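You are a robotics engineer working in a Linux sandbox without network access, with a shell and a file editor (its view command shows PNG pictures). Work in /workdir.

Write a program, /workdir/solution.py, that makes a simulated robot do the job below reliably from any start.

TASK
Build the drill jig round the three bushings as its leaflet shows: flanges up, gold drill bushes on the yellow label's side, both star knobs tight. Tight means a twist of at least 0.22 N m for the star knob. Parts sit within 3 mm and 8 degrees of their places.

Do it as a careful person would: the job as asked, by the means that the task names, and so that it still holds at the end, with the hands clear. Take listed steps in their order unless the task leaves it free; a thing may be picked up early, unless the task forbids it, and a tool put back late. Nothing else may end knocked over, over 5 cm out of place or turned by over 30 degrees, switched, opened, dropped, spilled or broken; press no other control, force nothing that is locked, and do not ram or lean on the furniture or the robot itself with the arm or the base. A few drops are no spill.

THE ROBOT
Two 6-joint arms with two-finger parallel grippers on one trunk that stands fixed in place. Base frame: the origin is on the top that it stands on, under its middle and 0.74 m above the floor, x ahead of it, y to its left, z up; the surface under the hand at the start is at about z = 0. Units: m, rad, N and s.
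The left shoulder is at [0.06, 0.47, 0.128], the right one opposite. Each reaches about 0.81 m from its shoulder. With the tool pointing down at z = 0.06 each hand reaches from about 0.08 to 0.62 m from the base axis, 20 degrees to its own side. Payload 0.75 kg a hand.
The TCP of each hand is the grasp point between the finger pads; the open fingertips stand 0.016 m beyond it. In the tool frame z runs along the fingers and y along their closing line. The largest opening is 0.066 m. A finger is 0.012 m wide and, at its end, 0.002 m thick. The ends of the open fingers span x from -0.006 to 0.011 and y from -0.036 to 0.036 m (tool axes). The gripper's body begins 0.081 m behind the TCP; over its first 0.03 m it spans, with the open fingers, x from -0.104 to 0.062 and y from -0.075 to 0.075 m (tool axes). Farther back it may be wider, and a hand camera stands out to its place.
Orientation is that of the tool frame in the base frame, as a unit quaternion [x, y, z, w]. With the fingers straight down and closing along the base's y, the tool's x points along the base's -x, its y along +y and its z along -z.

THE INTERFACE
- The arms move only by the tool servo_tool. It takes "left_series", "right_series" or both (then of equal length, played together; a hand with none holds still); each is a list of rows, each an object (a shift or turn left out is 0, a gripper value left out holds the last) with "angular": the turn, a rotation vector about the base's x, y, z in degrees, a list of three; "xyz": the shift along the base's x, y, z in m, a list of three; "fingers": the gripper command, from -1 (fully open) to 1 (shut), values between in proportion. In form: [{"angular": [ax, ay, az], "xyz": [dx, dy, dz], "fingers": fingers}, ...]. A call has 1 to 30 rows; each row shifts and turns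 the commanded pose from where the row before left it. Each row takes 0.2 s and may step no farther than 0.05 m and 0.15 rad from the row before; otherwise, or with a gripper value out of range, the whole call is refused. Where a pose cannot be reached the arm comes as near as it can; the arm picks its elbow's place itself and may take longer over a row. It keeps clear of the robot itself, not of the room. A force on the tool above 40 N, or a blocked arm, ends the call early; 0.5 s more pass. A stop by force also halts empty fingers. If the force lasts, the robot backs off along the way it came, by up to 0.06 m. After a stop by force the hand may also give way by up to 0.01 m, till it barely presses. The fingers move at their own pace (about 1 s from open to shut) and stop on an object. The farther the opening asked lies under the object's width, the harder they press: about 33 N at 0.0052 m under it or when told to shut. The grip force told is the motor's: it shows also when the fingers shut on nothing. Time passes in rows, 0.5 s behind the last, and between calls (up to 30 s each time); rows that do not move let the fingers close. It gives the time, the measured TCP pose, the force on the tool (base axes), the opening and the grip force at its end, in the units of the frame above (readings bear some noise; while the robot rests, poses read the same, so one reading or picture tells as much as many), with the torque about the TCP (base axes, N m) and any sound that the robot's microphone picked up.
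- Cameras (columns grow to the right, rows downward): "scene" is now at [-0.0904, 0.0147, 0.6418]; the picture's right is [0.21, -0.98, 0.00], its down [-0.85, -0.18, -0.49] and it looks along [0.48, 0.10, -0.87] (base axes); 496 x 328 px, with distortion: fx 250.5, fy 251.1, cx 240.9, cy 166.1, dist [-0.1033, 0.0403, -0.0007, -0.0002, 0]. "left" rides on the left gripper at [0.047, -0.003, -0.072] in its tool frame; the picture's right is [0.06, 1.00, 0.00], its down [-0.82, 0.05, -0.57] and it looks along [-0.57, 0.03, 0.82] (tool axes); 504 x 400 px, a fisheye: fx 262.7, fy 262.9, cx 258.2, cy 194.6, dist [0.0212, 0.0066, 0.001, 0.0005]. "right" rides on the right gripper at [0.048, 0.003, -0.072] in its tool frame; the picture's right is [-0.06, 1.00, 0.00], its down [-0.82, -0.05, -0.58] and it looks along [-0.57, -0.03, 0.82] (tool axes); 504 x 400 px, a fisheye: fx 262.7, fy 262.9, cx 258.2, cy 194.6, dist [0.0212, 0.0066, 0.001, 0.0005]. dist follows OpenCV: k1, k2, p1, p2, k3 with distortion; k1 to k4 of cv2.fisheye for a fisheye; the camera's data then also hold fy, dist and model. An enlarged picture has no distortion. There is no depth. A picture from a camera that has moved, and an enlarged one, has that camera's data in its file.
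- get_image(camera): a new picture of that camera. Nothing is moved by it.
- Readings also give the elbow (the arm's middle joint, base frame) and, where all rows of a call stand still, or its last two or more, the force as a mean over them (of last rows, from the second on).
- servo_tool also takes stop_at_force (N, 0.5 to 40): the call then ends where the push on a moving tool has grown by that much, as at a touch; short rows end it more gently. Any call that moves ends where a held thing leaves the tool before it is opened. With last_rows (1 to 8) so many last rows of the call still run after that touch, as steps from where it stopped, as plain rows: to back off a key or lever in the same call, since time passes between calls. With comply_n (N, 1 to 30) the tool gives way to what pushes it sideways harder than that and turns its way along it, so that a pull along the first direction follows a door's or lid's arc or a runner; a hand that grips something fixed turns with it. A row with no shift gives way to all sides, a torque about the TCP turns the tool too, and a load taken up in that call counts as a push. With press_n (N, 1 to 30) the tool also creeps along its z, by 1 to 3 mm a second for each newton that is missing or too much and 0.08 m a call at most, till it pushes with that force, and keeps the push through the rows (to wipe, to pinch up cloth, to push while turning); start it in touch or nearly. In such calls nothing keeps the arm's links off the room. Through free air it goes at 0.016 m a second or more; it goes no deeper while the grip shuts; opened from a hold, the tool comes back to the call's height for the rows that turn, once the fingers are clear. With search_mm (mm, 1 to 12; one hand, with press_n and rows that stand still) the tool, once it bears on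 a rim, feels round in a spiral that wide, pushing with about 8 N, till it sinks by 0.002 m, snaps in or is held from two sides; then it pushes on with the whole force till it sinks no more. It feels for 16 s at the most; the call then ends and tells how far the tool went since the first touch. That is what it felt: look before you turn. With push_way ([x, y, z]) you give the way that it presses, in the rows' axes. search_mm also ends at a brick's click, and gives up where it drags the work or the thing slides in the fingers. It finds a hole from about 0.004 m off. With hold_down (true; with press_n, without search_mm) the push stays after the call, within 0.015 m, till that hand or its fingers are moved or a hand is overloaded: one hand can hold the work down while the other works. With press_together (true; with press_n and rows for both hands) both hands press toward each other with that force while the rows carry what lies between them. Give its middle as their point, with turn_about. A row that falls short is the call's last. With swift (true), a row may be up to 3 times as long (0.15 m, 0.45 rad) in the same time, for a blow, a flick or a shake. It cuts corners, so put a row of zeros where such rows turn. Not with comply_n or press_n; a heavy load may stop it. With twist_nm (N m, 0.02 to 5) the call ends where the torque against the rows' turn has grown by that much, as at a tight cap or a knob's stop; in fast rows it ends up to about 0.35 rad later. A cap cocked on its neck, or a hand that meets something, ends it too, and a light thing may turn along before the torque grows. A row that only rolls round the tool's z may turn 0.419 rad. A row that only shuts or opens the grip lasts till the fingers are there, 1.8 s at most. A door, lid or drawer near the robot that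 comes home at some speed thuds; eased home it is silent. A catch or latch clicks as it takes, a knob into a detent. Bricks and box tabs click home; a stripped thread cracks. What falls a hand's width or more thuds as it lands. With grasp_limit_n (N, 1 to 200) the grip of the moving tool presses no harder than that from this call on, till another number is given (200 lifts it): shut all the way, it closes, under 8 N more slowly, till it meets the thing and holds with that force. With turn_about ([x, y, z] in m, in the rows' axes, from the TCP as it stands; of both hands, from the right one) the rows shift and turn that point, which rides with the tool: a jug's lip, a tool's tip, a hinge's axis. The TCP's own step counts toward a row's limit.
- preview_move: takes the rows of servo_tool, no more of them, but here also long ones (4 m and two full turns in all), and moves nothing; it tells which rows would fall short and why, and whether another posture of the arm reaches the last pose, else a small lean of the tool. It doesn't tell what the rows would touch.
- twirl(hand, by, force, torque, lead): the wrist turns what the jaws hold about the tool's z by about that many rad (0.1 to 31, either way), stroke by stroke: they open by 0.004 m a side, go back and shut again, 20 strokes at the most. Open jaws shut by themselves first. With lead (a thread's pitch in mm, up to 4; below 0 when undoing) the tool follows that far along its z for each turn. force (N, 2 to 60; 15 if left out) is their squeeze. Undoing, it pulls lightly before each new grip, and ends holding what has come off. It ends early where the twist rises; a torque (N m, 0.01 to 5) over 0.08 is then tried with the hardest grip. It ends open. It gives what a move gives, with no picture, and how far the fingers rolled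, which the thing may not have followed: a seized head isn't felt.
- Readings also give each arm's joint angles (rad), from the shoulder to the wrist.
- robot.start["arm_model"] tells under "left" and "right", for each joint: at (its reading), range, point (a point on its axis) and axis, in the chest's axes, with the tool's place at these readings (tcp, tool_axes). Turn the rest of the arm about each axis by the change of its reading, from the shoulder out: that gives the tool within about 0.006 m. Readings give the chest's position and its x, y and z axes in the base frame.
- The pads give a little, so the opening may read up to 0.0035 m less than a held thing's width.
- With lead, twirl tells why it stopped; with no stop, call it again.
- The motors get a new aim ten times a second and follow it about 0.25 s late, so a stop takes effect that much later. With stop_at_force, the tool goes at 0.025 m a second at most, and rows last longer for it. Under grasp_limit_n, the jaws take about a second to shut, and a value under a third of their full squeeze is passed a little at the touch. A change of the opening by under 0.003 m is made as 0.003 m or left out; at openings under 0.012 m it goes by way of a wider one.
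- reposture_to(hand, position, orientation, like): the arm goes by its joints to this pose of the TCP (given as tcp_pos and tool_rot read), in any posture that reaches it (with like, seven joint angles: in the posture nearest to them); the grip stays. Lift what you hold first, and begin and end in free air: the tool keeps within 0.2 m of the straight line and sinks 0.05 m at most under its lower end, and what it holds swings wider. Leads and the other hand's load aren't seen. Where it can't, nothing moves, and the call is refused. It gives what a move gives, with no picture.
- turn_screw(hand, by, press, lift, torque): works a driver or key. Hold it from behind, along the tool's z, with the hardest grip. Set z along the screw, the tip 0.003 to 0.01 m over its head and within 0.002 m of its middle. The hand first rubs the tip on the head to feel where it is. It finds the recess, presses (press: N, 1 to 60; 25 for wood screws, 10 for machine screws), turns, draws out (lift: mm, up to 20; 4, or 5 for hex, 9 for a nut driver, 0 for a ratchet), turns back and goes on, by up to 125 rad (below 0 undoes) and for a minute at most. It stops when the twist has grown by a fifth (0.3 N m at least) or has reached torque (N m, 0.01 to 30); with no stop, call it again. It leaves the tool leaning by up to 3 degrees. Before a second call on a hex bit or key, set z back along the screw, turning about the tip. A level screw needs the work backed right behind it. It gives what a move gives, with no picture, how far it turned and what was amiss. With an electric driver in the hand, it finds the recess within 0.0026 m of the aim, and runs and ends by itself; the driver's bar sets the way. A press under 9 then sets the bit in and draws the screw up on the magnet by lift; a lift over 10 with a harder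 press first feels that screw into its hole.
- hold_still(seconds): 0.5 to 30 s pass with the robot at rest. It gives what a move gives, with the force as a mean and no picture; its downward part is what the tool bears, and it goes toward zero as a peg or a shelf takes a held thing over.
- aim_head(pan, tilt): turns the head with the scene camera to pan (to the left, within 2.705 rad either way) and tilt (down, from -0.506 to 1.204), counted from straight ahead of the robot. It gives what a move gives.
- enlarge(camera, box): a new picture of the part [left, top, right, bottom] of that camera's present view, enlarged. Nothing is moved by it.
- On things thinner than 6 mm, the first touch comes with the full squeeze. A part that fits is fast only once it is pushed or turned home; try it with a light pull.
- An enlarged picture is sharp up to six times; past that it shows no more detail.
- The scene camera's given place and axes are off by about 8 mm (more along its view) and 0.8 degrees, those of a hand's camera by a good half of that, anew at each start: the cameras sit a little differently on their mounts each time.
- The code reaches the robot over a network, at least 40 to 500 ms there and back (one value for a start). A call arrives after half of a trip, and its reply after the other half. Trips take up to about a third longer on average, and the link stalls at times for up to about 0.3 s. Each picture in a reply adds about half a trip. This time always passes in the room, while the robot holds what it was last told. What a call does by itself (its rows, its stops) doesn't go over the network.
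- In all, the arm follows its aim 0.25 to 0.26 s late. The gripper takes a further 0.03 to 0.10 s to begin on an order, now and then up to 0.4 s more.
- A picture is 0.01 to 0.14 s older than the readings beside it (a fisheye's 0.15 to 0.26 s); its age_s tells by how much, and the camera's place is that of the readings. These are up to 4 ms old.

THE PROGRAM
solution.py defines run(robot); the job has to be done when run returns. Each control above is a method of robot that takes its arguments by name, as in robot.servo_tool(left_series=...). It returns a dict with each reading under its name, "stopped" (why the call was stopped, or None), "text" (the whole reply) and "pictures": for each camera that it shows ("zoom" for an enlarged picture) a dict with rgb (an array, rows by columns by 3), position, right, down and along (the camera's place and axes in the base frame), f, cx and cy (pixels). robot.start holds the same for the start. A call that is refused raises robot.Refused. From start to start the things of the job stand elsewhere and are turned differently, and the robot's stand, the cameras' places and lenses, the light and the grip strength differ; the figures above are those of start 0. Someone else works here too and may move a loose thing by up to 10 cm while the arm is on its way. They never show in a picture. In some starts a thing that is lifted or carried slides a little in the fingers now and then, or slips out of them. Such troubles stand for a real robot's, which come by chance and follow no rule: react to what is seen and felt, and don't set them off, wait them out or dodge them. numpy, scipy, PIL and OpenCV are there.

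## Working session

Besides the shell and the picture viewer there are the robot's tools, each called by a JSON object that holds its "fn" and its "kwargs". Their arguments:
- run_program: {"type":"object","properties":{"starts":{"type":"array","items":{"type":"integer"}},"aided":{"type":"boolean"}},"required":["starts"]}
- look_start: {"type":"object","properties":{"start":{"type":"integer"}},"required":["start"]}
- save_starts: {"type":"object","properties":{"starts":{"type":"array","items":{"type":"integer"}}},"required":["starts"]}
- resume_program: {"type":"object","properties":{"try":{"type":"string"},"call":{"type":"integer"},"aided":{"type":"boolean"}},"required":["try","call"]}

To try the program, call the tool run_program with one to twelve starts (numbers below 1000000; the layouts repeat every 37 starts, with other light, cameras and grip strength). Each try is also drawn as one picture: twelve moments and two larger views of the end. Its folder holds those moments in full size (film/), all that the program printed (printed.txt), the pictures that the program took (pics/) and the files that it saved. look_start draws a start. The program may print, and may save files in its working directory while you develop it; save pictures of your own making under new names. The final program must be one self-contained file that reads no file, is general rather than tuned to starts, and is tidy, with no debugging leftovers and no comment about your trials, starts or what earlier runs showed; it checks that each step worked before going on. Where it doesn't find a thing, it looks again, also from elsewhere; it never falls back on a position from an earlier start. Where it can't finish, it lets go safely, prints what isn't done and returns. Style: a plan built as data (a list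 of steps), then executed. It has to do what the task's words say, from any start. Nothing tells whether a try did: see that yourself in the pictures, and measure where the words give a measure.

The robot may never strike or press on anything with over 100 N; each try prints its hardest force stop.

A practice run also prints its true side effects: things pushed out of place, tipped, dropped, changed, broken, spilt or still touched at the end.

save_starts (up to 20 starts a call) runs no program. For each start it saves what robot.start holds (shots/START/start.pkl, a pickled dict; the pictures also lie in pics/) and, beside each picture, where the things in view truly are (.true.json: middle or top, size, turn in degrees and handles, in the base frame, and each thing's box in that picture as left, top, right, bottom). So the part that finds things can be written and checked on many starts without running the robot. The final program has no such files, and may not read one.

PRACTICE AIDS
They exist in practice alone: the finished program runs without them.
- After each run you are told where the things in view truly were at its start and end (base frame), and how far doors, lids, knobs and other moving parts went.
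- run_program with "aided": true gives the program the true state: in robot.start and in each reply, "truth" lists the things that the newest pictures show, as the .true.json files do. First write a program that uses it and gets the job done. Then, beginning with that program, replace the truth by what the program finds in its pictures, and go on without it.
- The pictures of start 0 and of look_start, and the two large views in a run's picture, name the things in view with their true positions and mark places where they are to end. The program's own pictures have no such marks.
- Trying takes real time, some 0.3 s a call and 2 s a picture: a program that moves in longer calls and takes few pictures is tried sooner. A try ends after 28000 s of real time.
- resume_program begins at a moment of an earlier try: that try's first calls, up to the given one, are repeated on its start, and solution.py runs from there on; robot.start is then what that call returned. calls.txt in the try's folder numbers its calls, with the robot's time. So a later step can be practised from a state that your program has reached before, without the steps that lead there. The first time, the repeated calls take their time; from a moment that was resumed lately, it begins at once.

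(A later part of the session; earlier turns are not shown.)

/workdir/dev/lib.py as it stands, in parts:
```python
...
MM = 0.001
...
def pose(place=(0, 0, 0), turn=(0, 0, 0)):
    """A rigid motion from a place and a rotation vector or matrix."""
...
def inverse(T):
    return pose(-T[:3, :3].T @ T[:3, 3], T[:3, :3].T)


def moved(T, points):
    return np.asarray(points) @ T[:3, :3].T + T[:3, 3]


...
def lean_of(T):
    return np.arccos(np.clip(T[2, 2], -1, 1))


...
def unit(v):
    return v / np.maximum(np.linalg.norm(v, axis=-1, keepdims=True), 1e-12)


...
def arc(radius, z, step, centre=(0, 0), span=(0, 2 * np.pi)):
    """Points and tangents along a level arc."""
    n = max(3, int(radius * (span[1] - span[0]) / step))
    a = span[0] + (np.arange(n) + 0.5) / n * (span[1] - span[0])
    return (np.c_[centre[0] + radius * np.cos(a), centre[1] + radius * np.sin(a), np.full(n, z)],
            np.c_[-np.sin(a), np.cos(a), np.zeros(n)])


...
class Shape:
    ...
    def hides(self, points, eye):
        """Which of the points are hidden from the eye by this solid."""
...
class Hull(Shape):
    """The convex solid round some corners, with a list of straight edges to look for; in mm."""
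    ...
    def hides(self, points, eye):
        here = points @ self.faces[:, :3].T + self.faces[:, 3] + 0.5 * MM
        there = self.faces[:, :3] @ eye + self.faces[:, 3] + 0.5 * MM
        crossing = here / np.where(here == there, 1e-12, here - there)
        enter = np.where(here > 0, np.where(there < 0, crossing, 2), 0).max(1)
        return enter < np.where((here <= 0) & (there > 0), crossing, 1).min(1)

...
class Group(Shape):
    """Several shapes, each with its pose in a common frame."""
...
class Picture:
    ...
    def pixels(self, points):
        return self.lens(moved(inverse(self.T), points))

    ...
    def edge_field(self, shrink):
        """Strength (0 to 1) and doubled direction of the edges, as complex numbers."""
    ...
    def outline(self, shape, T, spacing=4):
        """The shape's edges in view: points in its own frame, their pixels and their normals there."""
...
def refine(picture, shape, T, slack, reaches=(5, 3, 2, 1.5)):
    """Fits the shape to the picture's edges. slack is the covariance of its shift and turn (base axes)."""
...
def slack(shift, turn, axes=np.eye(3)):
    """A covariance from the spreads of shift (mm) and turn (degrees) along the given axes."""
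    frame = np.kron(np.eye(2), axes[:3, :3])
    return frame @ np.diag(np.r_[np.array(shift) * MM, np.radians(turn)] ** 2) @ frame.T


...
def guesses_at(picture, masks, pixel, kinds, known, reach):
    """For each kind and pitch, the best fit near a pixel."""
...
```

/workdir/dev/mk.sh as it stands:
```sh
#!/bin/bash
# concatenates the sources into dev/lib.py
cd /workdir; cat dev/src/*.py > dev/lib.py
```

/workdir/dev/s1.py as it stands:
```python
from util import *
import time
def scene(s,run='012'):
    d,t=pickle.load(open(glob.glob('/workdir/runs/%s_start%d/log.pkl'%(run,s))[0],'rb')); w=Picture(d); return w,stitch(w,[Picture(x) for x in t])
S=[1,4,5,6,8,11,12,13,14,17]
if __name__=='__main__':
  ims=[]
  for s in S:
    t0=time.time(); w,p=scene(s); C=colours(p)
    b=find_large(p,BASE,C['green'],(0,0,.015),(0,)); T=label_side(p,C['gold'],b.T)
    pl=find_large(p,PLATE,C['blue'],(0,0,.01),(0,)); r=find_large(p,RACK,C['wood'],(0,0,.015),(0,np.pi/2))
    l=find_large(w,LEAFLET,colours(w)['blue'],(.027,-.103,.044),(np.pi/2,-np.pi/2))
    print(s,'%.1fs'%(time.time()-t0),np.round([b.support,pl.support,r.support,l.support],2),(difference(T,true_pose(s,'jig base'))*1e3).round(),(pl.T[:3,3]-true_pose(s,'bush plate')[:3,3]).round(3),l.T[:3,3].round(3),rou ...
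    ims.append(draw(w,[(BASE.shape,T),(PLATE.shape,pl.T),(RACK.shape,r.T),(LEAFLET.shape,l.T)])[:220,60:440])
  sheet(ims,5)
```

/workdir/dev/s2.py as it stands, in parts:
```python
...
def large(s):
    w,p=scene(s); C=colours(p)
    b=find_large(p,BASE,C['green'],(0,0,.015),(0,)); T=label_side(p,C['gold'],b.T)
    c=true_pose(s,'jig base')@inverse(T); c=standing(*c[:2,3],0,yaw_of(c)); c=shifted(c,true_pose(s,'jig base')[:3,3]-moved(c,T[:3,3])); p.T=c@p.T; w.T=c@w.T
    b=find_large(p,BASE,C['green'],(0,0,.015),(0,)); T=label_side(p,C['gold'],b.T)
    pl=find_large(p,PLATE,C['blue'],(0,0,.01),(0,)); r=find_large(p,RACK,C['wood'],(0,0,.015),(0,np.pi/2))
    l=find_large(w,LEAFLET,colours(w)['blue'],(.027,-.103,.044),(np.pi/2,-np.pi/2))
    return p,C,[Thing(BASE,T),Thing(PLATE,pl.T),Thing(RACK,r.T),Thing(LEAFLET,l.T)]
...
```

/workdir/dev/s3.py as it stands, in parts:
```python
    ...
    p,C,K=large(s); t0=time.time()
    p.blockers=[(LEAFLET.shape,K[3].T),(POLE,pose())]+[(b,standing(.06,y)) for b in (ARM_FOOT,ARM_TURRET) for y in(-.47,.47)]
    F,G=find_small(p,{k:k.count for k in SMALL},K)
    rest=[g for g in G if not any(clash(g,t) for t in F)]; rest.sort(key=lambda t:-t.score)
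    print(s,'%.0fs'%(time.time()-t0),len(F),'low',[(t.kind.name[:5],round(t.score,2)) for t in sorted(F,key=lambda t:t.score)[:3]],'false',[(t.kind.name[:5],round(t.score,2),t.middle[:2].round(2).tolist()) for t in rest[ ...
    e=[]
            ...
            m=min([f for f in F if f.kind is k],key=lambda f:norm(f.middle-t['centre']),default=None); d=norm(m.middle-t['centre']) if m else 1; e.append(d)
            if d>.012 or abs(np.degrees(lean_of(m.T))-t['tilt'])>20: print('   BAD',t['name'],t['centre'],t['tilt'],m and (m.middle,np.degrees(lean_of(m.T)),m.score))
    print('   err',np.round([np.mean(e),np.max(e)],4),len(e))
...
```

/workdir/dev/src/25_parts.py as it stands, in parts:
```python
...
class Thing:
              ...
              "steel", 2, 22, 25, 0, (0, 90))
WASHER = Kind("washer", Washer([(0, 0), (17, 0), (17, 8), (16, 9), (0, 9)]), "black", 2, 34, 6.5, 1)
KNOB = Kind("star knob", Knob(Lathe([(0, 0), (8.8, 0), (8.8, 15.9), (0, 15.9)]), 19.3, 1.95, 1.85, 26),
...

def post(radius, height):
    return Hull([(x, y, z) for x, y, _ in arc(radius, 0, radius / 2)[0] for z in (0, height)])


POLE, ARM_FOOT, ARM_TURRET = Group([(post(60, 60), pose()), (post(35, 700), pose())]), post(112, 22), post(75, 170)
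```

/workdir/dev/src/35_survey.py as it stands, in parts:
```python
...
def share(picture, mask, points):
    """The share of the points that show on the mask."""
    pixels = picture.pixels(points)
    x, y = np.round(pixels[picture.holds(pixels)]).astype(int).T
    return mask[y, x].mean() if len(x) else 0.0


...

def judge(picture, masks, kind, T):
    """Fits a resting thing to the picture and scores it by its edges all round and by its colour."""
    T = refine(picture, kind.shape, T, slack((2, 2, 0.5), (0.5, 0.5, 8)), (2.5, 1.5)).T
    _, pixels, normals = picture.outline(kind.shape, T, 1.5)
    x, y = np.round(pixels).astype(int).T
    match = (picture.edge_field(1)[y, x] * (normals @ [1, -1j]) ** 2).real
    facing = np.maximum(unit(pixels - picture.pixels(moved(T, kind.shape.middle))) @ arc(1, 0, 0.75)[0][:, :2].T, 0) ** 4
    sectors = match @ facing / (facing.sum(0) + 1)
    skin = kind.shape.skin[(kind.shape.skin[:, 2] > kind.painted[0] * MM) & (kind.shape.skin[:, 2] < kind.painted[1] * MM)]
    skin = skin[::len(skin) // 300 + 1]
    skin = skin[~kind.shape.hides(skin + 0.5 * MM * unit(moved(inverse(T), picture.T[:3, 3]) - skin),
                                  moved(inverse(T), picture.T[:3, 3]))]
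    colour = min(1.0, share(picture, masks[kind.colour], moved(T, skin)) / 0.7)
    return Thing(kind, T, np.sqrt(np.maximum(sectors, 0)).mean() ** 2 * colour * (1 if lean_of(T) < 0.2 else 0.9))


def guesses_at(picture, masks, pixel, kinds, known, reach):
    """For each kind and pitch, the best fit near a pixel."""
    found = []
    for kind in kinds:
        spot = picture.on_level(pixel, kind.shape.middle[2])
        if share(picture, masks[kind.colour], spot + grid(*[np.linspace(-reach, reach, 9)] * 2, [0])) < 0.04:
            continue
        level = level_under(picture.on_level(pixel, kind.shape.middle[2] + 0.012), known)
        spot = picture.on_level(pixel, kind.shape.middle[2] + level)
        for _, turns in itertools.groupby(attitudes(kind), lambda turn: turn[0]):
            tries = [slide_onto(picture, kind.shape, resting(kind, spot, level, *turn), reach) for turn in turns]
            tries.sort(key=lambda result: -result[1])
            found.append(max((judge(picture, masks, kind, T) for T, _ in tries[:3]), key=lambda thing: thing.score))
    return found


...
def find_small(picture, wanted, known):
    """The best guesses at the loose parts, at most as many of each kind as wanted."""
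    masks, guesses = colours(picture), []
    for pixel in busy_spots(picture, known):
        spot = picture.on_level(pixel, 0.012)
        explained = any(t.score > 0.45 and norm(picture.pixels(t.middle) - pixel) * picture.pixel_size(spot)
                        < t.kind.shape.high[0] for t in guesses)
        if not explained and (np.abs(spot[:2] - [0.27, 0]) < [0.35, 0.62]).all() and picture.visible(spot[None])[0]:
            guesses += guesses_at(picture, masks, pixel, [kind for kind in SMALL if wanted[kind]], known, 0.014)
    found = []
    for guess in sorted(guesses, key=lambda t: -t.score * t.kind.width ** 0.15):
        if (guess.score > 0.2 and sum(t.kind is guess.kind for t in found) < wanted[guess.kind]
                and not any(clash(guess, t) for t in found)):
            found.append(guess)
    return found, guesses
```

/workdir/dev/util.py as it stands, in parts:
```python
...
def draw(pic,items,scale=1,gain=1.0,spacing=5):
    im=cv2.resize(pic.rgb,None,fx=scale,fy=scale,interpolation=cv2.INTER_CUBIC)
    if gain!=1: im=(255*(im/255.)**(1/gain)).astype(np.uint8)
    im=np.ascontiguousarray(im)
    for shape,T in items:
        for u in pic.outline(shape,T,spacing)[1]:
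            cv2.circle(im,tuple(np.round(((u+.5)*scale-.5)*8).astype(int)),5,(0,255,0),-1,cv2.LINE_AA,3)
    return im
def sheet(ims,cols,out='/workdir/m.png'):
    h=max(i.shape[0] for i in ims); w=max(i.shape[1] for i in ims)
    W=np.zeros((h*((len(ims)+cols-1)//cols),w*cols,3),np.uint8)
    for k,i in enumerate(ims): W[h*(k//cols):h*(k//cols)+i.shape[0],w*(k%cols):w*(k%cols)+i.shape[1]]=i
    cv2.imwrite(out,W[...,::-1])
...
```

```bash
cd /workdir/dev; sed -i 's/post(35, 700)/post(35, 480)/' src/25_parts.py; bash mk.sh; sed -i 's/round(t.score,2)/"%.2f"%t.score/g; s/m and (m.middle,np.degrees(lean_of(m.T)),m.score)/"%.3f"%d/' s3.py; (python3 s3.py 1 4 5 6 8 > a.txt & python3 s3.py 11 12 13 14 17 > b.txt; wait; cat a.txt b.txt | tr -d "'")
```

```text
1 25s 18 low [(spigo, 0.22), (washe, 0.26), (washe, 0.27)] false [(bushi, 0.33, [0.28, 0.27]), (bushi, 0.33, [0.28, 0.27])] odd [(spigo, 90), (black, 90), (spigo, 90)]
   BAD undrilled bushing [0.284, 0.268, 0.013] 0 0.137
   BAD locating spigot [0.209, 0.098, 0.022] 0 0.415
   err [0.0421 0.4153] 14
4 21s 17 low [(black, 0.26), (bushi, 0.43), (bushi, 0.44)] false [(pilla, 0.36, [0.61, 0.5]), (bushi, 0.25, [0.63, 0.44])] odd [(black, 180)]
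   BAD black drill bush [0.226, -0.075, 0.023] 0 0.122
   err [0.0117 0.1223] 14
5 22s 18 low [(pilla, 0.25), (bushi, 0.41), (bushi, 0.41)] false [(black, 0.24, [-0.06, 0.02]), (washe, 0.22, [0.63, 0.38])] odd [(pilla, 90)]
   err [0.0047 0.0099] 14
6 19s 16 low [(spigo, 0.20), (washe, 0.27), (black, 0.29)] false [(black, 0.27, [0.51, 0.15]), (black, 0.27, [0.51, 0.15])] odd [(black, 90), (spigo, 90)]
   BAD black drill bush [0.107, 0.147, 0.007] 90 0.214
   BAD locating spigot [0.416, 0.059, 0.022] 0 0.126
   BAD gold drill bush [0.335, -0.086, 0.011] 0 0.239
   BAD gold drill bush [0.181, -0.027, 0.007] 90 0.291
   err [0.0646 0.2906] 14
8 21s 18 low [(spigo, 0.20), (black, 0.25), (spigo, 0.44)] false [(pilla, 0.26, [0.56, 0.41]), (pilla, 0.25, [0.56, 0.43])] odd [(black, 90), (spigo, 90)]
   BAD black drill bush [0.101, 0.081, 0.007] 90 0.176
   BAD locating spigot [0.357, 0.045, 0.022] 0 0.199
   err [0.0291 0.1985] 14
11 21s 17 low [(pilla, 0.24), (washe, 0.26), (black, 0.27)] false [(bushi, 0.25, [0.14, 0.33]), (washe, 0.22, [0.15, 0.35])] odd [(black, 90), (black, 90)]
   BAD black drill bush [0.137, -0.034, 0.011] 0 0.203
   BAD black drill bush [0.243, 0.027, 0.011] 0 0.302
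   BAD gold drill bush [0.194, -0.112, 0.019] 90 0.074
   BAD slotted washer [0.155, 0.35, 0.005] 0 0.247
   err [0.0614 0.3024] 14
12 18s 16 low [(washe, 0.21), (pilla, 0.24), (black, 0.26)] false [(bushi, 0.22, [0.41, -0.07]), (black, 0.22, [0.29, -0.3])] odd [(gold , 90), (black, 90)]
   BAD black drill bush [0.188, 0.053, 0.011] 0 0.257
   BAD gold drill bush [0.25, 0.105, 0.023] 0 0.311
   BAD black drill bush [0.395, -0.333, 0.011] 0 0.013
   BAD locating spigot [0.136, -0.042, 0.022] 0 0.085
   BAD slotted washer [0.177, 0.078, 0.005] 0 0.469
   err [0.0845 0.4688] 14
13 17s 17 low [(black, 0.30), (bushi, 0.41), (bushi, 0.47)] false [(pilla, 0.31, [-0.08, 0.01]), (black, 0.30, [0.3, -0.35])] odd [(black, 90)]
   BAD gold drill bush [0.176, -0.015, 0.011] 0 0.125
   BAD black drill bush [0.23, -0.089, 0.011] 0 0.209
   err [0.0269 0.2094] 14
14 17s 17 low [(black, 0.22), (pilla, 0.24), (washe, 0.25)] false [(bushi, 0.29, [0.64, 0.44]), (bushi, 0.23, [0.09, 0.37])] odd [(pilla, 90), (black, 90)]
   BAD black drill bush [0.183, -0.082, 0.011] 0 0.298
   BAD spacer pillar [0.217, -0.024, 0.018] 0 0.510
   BAD slotted washer [0.086, 0.003, 0.005] 0 0.119
   err [0.0692 0.5095] 14
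17 22s 18 low [(washe, 0.23), (black, 0.26), (bushi, 0.38)] false [(spigo, 0.29, [-0.06, 0.02]), (pilla, 0.26, [0.17, -0.45])] odd [(black, 180)]
   BAD black drill bush [0.199, -0.105, 0.023] 0 0.296
   BAD slotted washer [0.217, 0.079, 0.005] 0 0.100
   err [0.0312 0.2956] 14
```

```bash
cd /workdir/dev; python3 - <<'E'
s=open('src/25_parts.py').read()
i=s.index('def post(')
s=s[:i]+'''def post(radius, height, lean=0):
    return Hull([(x + lean * z, y, z) for x, y, _ in arc(radius, 0, radius / 2)[0] for z in (0, height)])


POLE = Group([(post(60, 40), pose()), (post(28, 450, -0.25), pose())])
ARM_FOOT = Group([(post(112, 22), pose()), (post(75, 170), pose())])
'''
open('src/25_parts.py','w').write(s)
E
bash mk.sh; sed -i 's/\[(b,standing(.06,y)) for b in (ARM_FOOT,ARM_TURRET) for y in(-.47,.47)\]/[(ARM_FOOT,standing(.06,y)) for y in(-.47,.47)]/' s3.py; (python3 s3.py 1 4 5 6 8 > a.txt & python3 s3.py 11 12 13 14 17 > b.txt; wait; cat a.txt b.txt | tr -d "'"); ls ../runs/012_start17/film
```

```text
1 26s 18 low [(washe, 0.26), (washe, 0.27), (black, 0.32)] false [(bushi, 0.33, [0.28, 0.27]), (bushi, 0.33, [0.28, 0.27])] odd [(spigo, 90), (black, 90)]
   BAD undrilled bushing [0.284, 0.268, 0.013] 0 0.137
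   err [0.0127 0.1374] 14
4 22s 18 low [(bushi, 0.43), (bushi, 0.44), (bushi, 0.45)] false [(pilla, 0.36, [0.61, 0.5]), (black, 0.26, [0.38, -0.5])] odd []
   err [0.0033 0.0078] 14
5 23s 18 low [(bushi, 0.41), (bushi, 0.41), (black, 0.49)] false [(pilla, 0.25, [0.23, -0.21]), (washe, 0.22, [0.63, 0.38])] odd []
   err [0.0047 0.0099] 14
6 22s 18 low [(gold , 0.25), (washe, 0.27), (black, 0.27)] false [(black, 0.26, [0.11, 0.15]), (black, 0.25, [0.11, 0.15])] odd [(black, 90), (gold , 90)]
   BAD black drill bush [0.107, 0.147, 0.007] 90 0.288
   err [0.0238 0.288 ] 14
8 23s 18 low [(black, 0.32), (spigo, 0.44), (black, 0.44)] false [(black, 0.30, [0.34, 0.04]), (pilla, 0.26, [0.56, 0.41])] odd []
   BAD black drill bush [0.101, 0.081, 0.007] 90 0.011
   err [0.0034 0.0113] 14
11 23s 18 low [(washe, 0.26), (gold , 0.35), (bushi, 0.45)] false [(black, 0.27, [0.22, -0.44]), (bushi, 0.25, [0.14, 0.33])] odd [(gold , 90)]
   BAD slotted washer [0.155, 0.35, 0.005] 0 0.247
   err [0.0206 0.2468] 14
12 19s 18 low [(gold , 0.28), (black, 0.34), (gold , 0.39)] false [(pilla, 0.24, [0.63, 0.49]), (bushi, 0.22, [0.41, -0.07])] odd [(gold , 90)]
   BAD black drill bush [0.395, -0.333, 0.011] 0 0.013
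   err [0.0052 0.0125] 14
13 18s 18 low [(bushi, 0.41), (bushi, 0.47), (washe, 0.47)] false [(black, 0.30, [0.44, -0.01]), (black, 0.30, [0.3, -0.35])] odd []
   err [0.0033 0.0067] 14
14 21s 18 low [(washe, 0.25), (gold , 0.45), (gold , 0.46)] false [(pilla, 0.29, [0.08, 0.0]), (bushi, 0.29, [0.64, 0.44])] odd []
   BAD slotted washer [0.086, 0.003, 0.005] 0 0.119
   err [0.0118 0.1187] 14
17 24s 18 low [(bushi, 0.37), (black, 0.47), (bushi, 0.48)] false [(black, 0.26, [0.21, -0.53]), (pilla, 0.26, [0.17, -0.45])] odd []
   err [0.0038 0.0092] 14
00_0s.png
01_0s.png
02_5s.png
03_5s.png
04_5s.png
05_5s.png
06_6s.png
07_6s.png
08_6s.png
09_6s.png
10_7s.png
11_7s.png
```

```bash
cd /workdir; python3 -c "
import cv2,glob
f=sorted(glob.glob('runs/012_start17/film/*'))[-3:]
import numpy as np
ims=[cv2.imread(x) for x in f]; print([i.shape for i in ims]); h=min(i.shape[0] for i in ims)
cv2.imwrite('m1.png',np.hstack([cv2.resize(i,None,fx=420/i.shape[0],fy=420/i.shape[0]) for i in ims]))"
```

```text
[(400, 640, 3), (400, 640, 3), (400, 640, 3)]
```

View /workdir/m1.png

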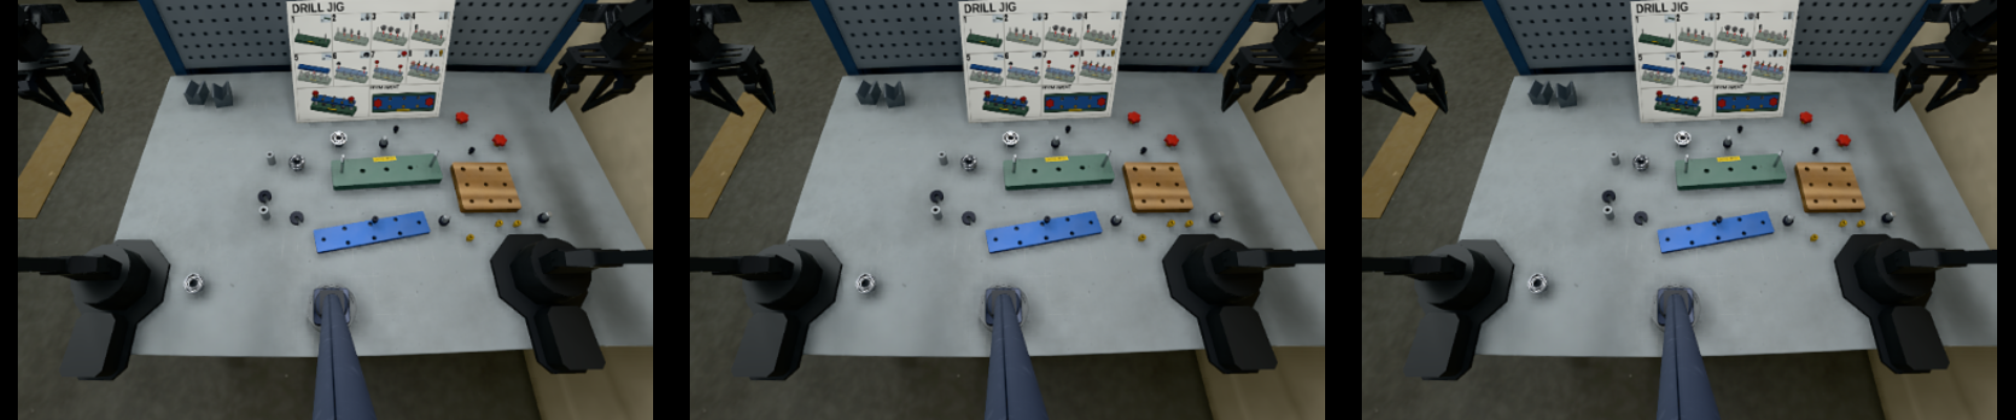

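```bash
cd /workdir/dev; cat > s4.py <<'E'
from s2 import *
ims=[]; ims2=[]
for s,k,c in [(1,BUSHING,(.284,.268,.013)),(1,WASHER,(.382,.463,.005)),(1,BLACK,(.233,-.346,.007)),(6,BLACK,(.107,.147,.007)),(6,GOLD,(.181,-.027,.007)),(8,BLACK,(.101,.081,.007)),(11,WASHER,(.155,.35,.005)),(11,GOLD,(.194,-.112,.019)),(12,GOLD,(.3935,-.17,.007)),(14,WASHER,(.086,.003,.005))]:
    p,C,K=large(s); u=p.pixels(np.array(c)); g=max(guesses_at(p,C,u,[k],K,.014),key=lambda t:t.score,default=None); print(s,k.name,g and (round(g.score,2),round(np.degrees(lean_of(g.T)))))
    x,y=u.astype(int); im=draw(p,[(k.shape,g.T)] if g else [],scale=3,spacing=3); ims.append(im[3*y-96:3*y+96,3*x-96:3*x+96]); im=draw(p,[],scale=3); ims2.append(im[3*y-96:3*y+96,3*x-96:3*x+96])
sheet(ims2+ims,10)
E
python3 s4.py
```

```text
1 bushing (np.float64(0.35), 0)
1 washer (np.float64(0.24), 0)
1 black drill bush (np.float64(0.33), 90)
6 black drill bush (np.float64(0.26), 90)
6 gold drill bush (np.float64(0.2), 90)
8 black drill bush (np.float64(0.32), 0)
11 washer (np.float64(0.23), 0)
11 gold drill bush (np.float64(0.32), 90)
12 gold drill bush (np.float64(0.29), 90)
14 washer (np.float64(0.23), 0)
```

View /workdir/m.png

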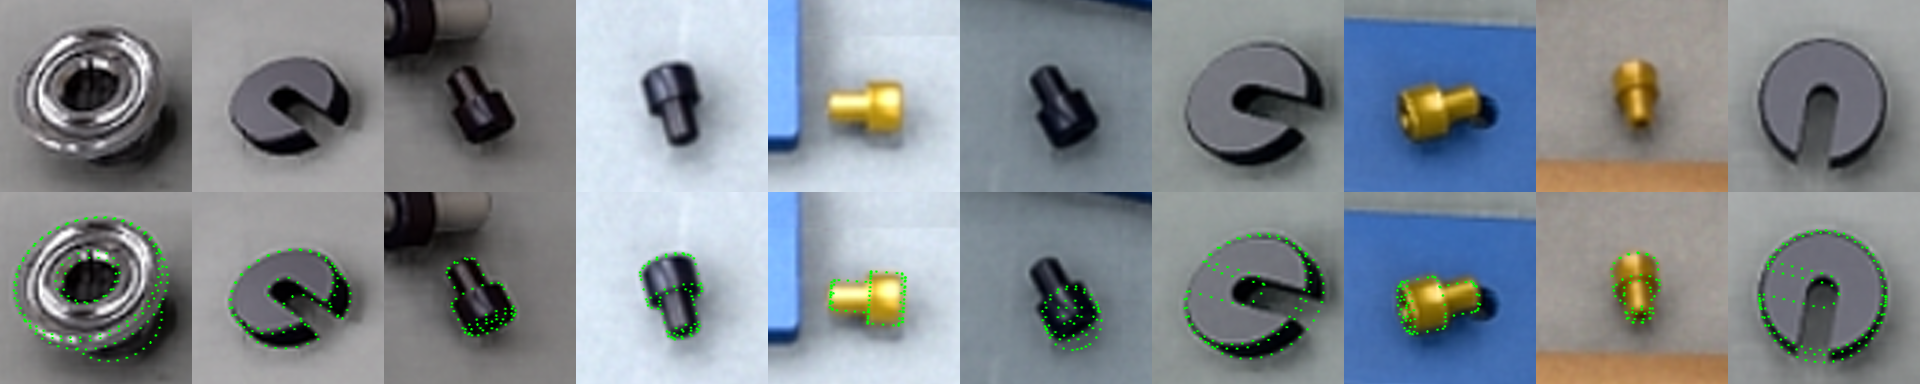

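```bash
cd /workdir/dev; python3 - <<'E'
s=open('src/35_survey.py').read()
i=s.index('def judge'); j=s.index('def guesses_at')
s=s[:i]+'''def judge(picture, masks, kind, T):
    """Fits a resting thing to the picture and scores it by its edges all round and by its colour."""
    shape = kind.shape
    T = refine(picture, shape, T, slack((2, 2, 0.5), (0.5, 0.5, 8)), (2.5, 1.5)).T
    _, pixels, normals = picture.outline(shape, T, 1.5)
    eye = moved(inverse(T), picture.T[:3, 3])
    across = pixels + np.array([-1, 0, 1])[:, None, None] * normals * 0.8
    x, y = np.round(across).astype(int).T
    match = (picture.edge_field(1)[y, x].T * (normals @ [1, -1j]) ** 2).real.max(0)
    rays = picture.rays(np.vstack([pixels + 1.5 * normals, pixels - 1.5 * normals])) @ T[:3, :3]
    weight = np.where(shape.hides(eye + 2 * rays, eye).reshape(2, -1).all(0), 0.3, 1)
    facing = unit(pixels - picture.pixels(moved(T, shape.middle))) @ arc(1, 0, 0.75)[0][:, :2].T
    facing = np.maximum(facing, 0) ** 4 * weight[:, None]
    edges = np.sqrt(np.maximum(match @ facing / (facing.sum(0) + 0.5), 0)).mean() ** 2
    skin = shape.skin[(shape.skin[:, 2] > kind.painted[0] * MM) & (shape.skin[:, 2] < kind.painted[1] * MM)]
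    skin = skin[::len(skin) // 300 + 1]
    skin = skin[~shape.hides(skin + 0.5 * MM * unit(eye - skin), eye)]
    colour = min(1.0, share(picture, masks[kind.colour], moved(T, skin)) / 0.7)
    return Thing(kind, T, edges * colour * (1 if lean_of(T) < 0.2 else 0.95))


'''+s[j:]
s=s.replace('t.score > 0.45','t.score > 0.6').replace('guess.score > 0.2','guess.score > 0.4')
open('src/35_survey.py','w').write(s)
s=open('src/25_parts.py').read()
s=s.replace('"black", 2, 34','"grey", 2, 34').replace('"steel"','"grey"')
open('src/25_parts.py','w').write(s)
E
sed -i 's/"steel"/"grey"/' src/35_survey.py; bash mk.sh;  (python3 s3.py 1 4 5 6 8 > a.txt & python3 s3.py 11 12 13 14 17 > b.txt; wait; cat a.txt b.txt | tr -d "'" | grep -v '  err')
```

```text
1 26s 18 low [(bushi, 0.53), (black, 0.55), (spigo, 0.57)] false [(pilla, 0.41, [0.51, 0.55]), (black, 0.38, [0.21, 0.1])] odd [(spigo, 90), (black, 90)]
4 22s 18 low [(pilla, 0.59), (spigo, 0.60), (spigo, 0.61)] false [(pilla, 0.46, [0.61, 0.5]), (bushi, 0.43, [0.63, 0.43])] odd []
5 23s 18 low [(bushi, 0.52), (spigo, 0.61), (bushi, 0.65)] false [(black, 0.41, [0.48, 0.04]), (black, 0.39, [0.48, 0.03])] odd []
6 22s 17 low [(bushi, 0.48), (spigo, 0.51), (black, 0.54)] false [(black, 0.43, [0.51, 0.15]), (black, 0.42, [0.51, 0.15])] odd [(bushi, 69), (black, 90)]
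   BAD undrilled bushing [0.485, 0.143, 0.013] 0 0.008
   BAD gold drill bush [0.181, -0.027, 0.007] 90 0.161
8 25s 18 low [(spigo, 0.56), (black, 0.57), (bushi, 0.58)] false [(pilla, 0.37, [0.56, 0.41]), (black, 0.37, [0.07, -0.35])] odd [(black, 90)]
11 24s 18 low [(gold , 0.56), (spigo, 0.61), (bushi, 0.61)] false [(bushi, 0.44, [0.63, 0.44]), (pilla, 0.42, [0.33, -0.18])] odd [(gold , 90)]
12 20s 18 low [(gold , 0.53), (bushi, 0.62), (gold , 0.62)] false [(pilla, 0.36, [-0.06, 0.45]), (washe, 0.34, [0.63, 0.51])] odd [(gold , 90)]
   BAD black drill bush [0.395, -0.333, 0.011] 0 0.013
13 18s 18 low [(bushi, 0.57), (spigo, 0.60), (bushi, 0.63)] false [(black, 0.38, [0.61, 0.5]), (black, 0.37, [0.61, 0.5])] odd []
14 21s 18 low [(spigo, 0.54), (bushi, 0.64), (bushi, 0.65)] false [(bushi, 0.43, [0.64, 0.44]), (bushi, 0.38, [0.63, 0.43])] odd []
17 24s 18 low [(bushi, 0.55), (spigo, 0.63), (spigo, 0.63)] false [(black, 0.38, [0.62, 0.4]), (black, 0.37, [0.62, 0.4])] odd []
```

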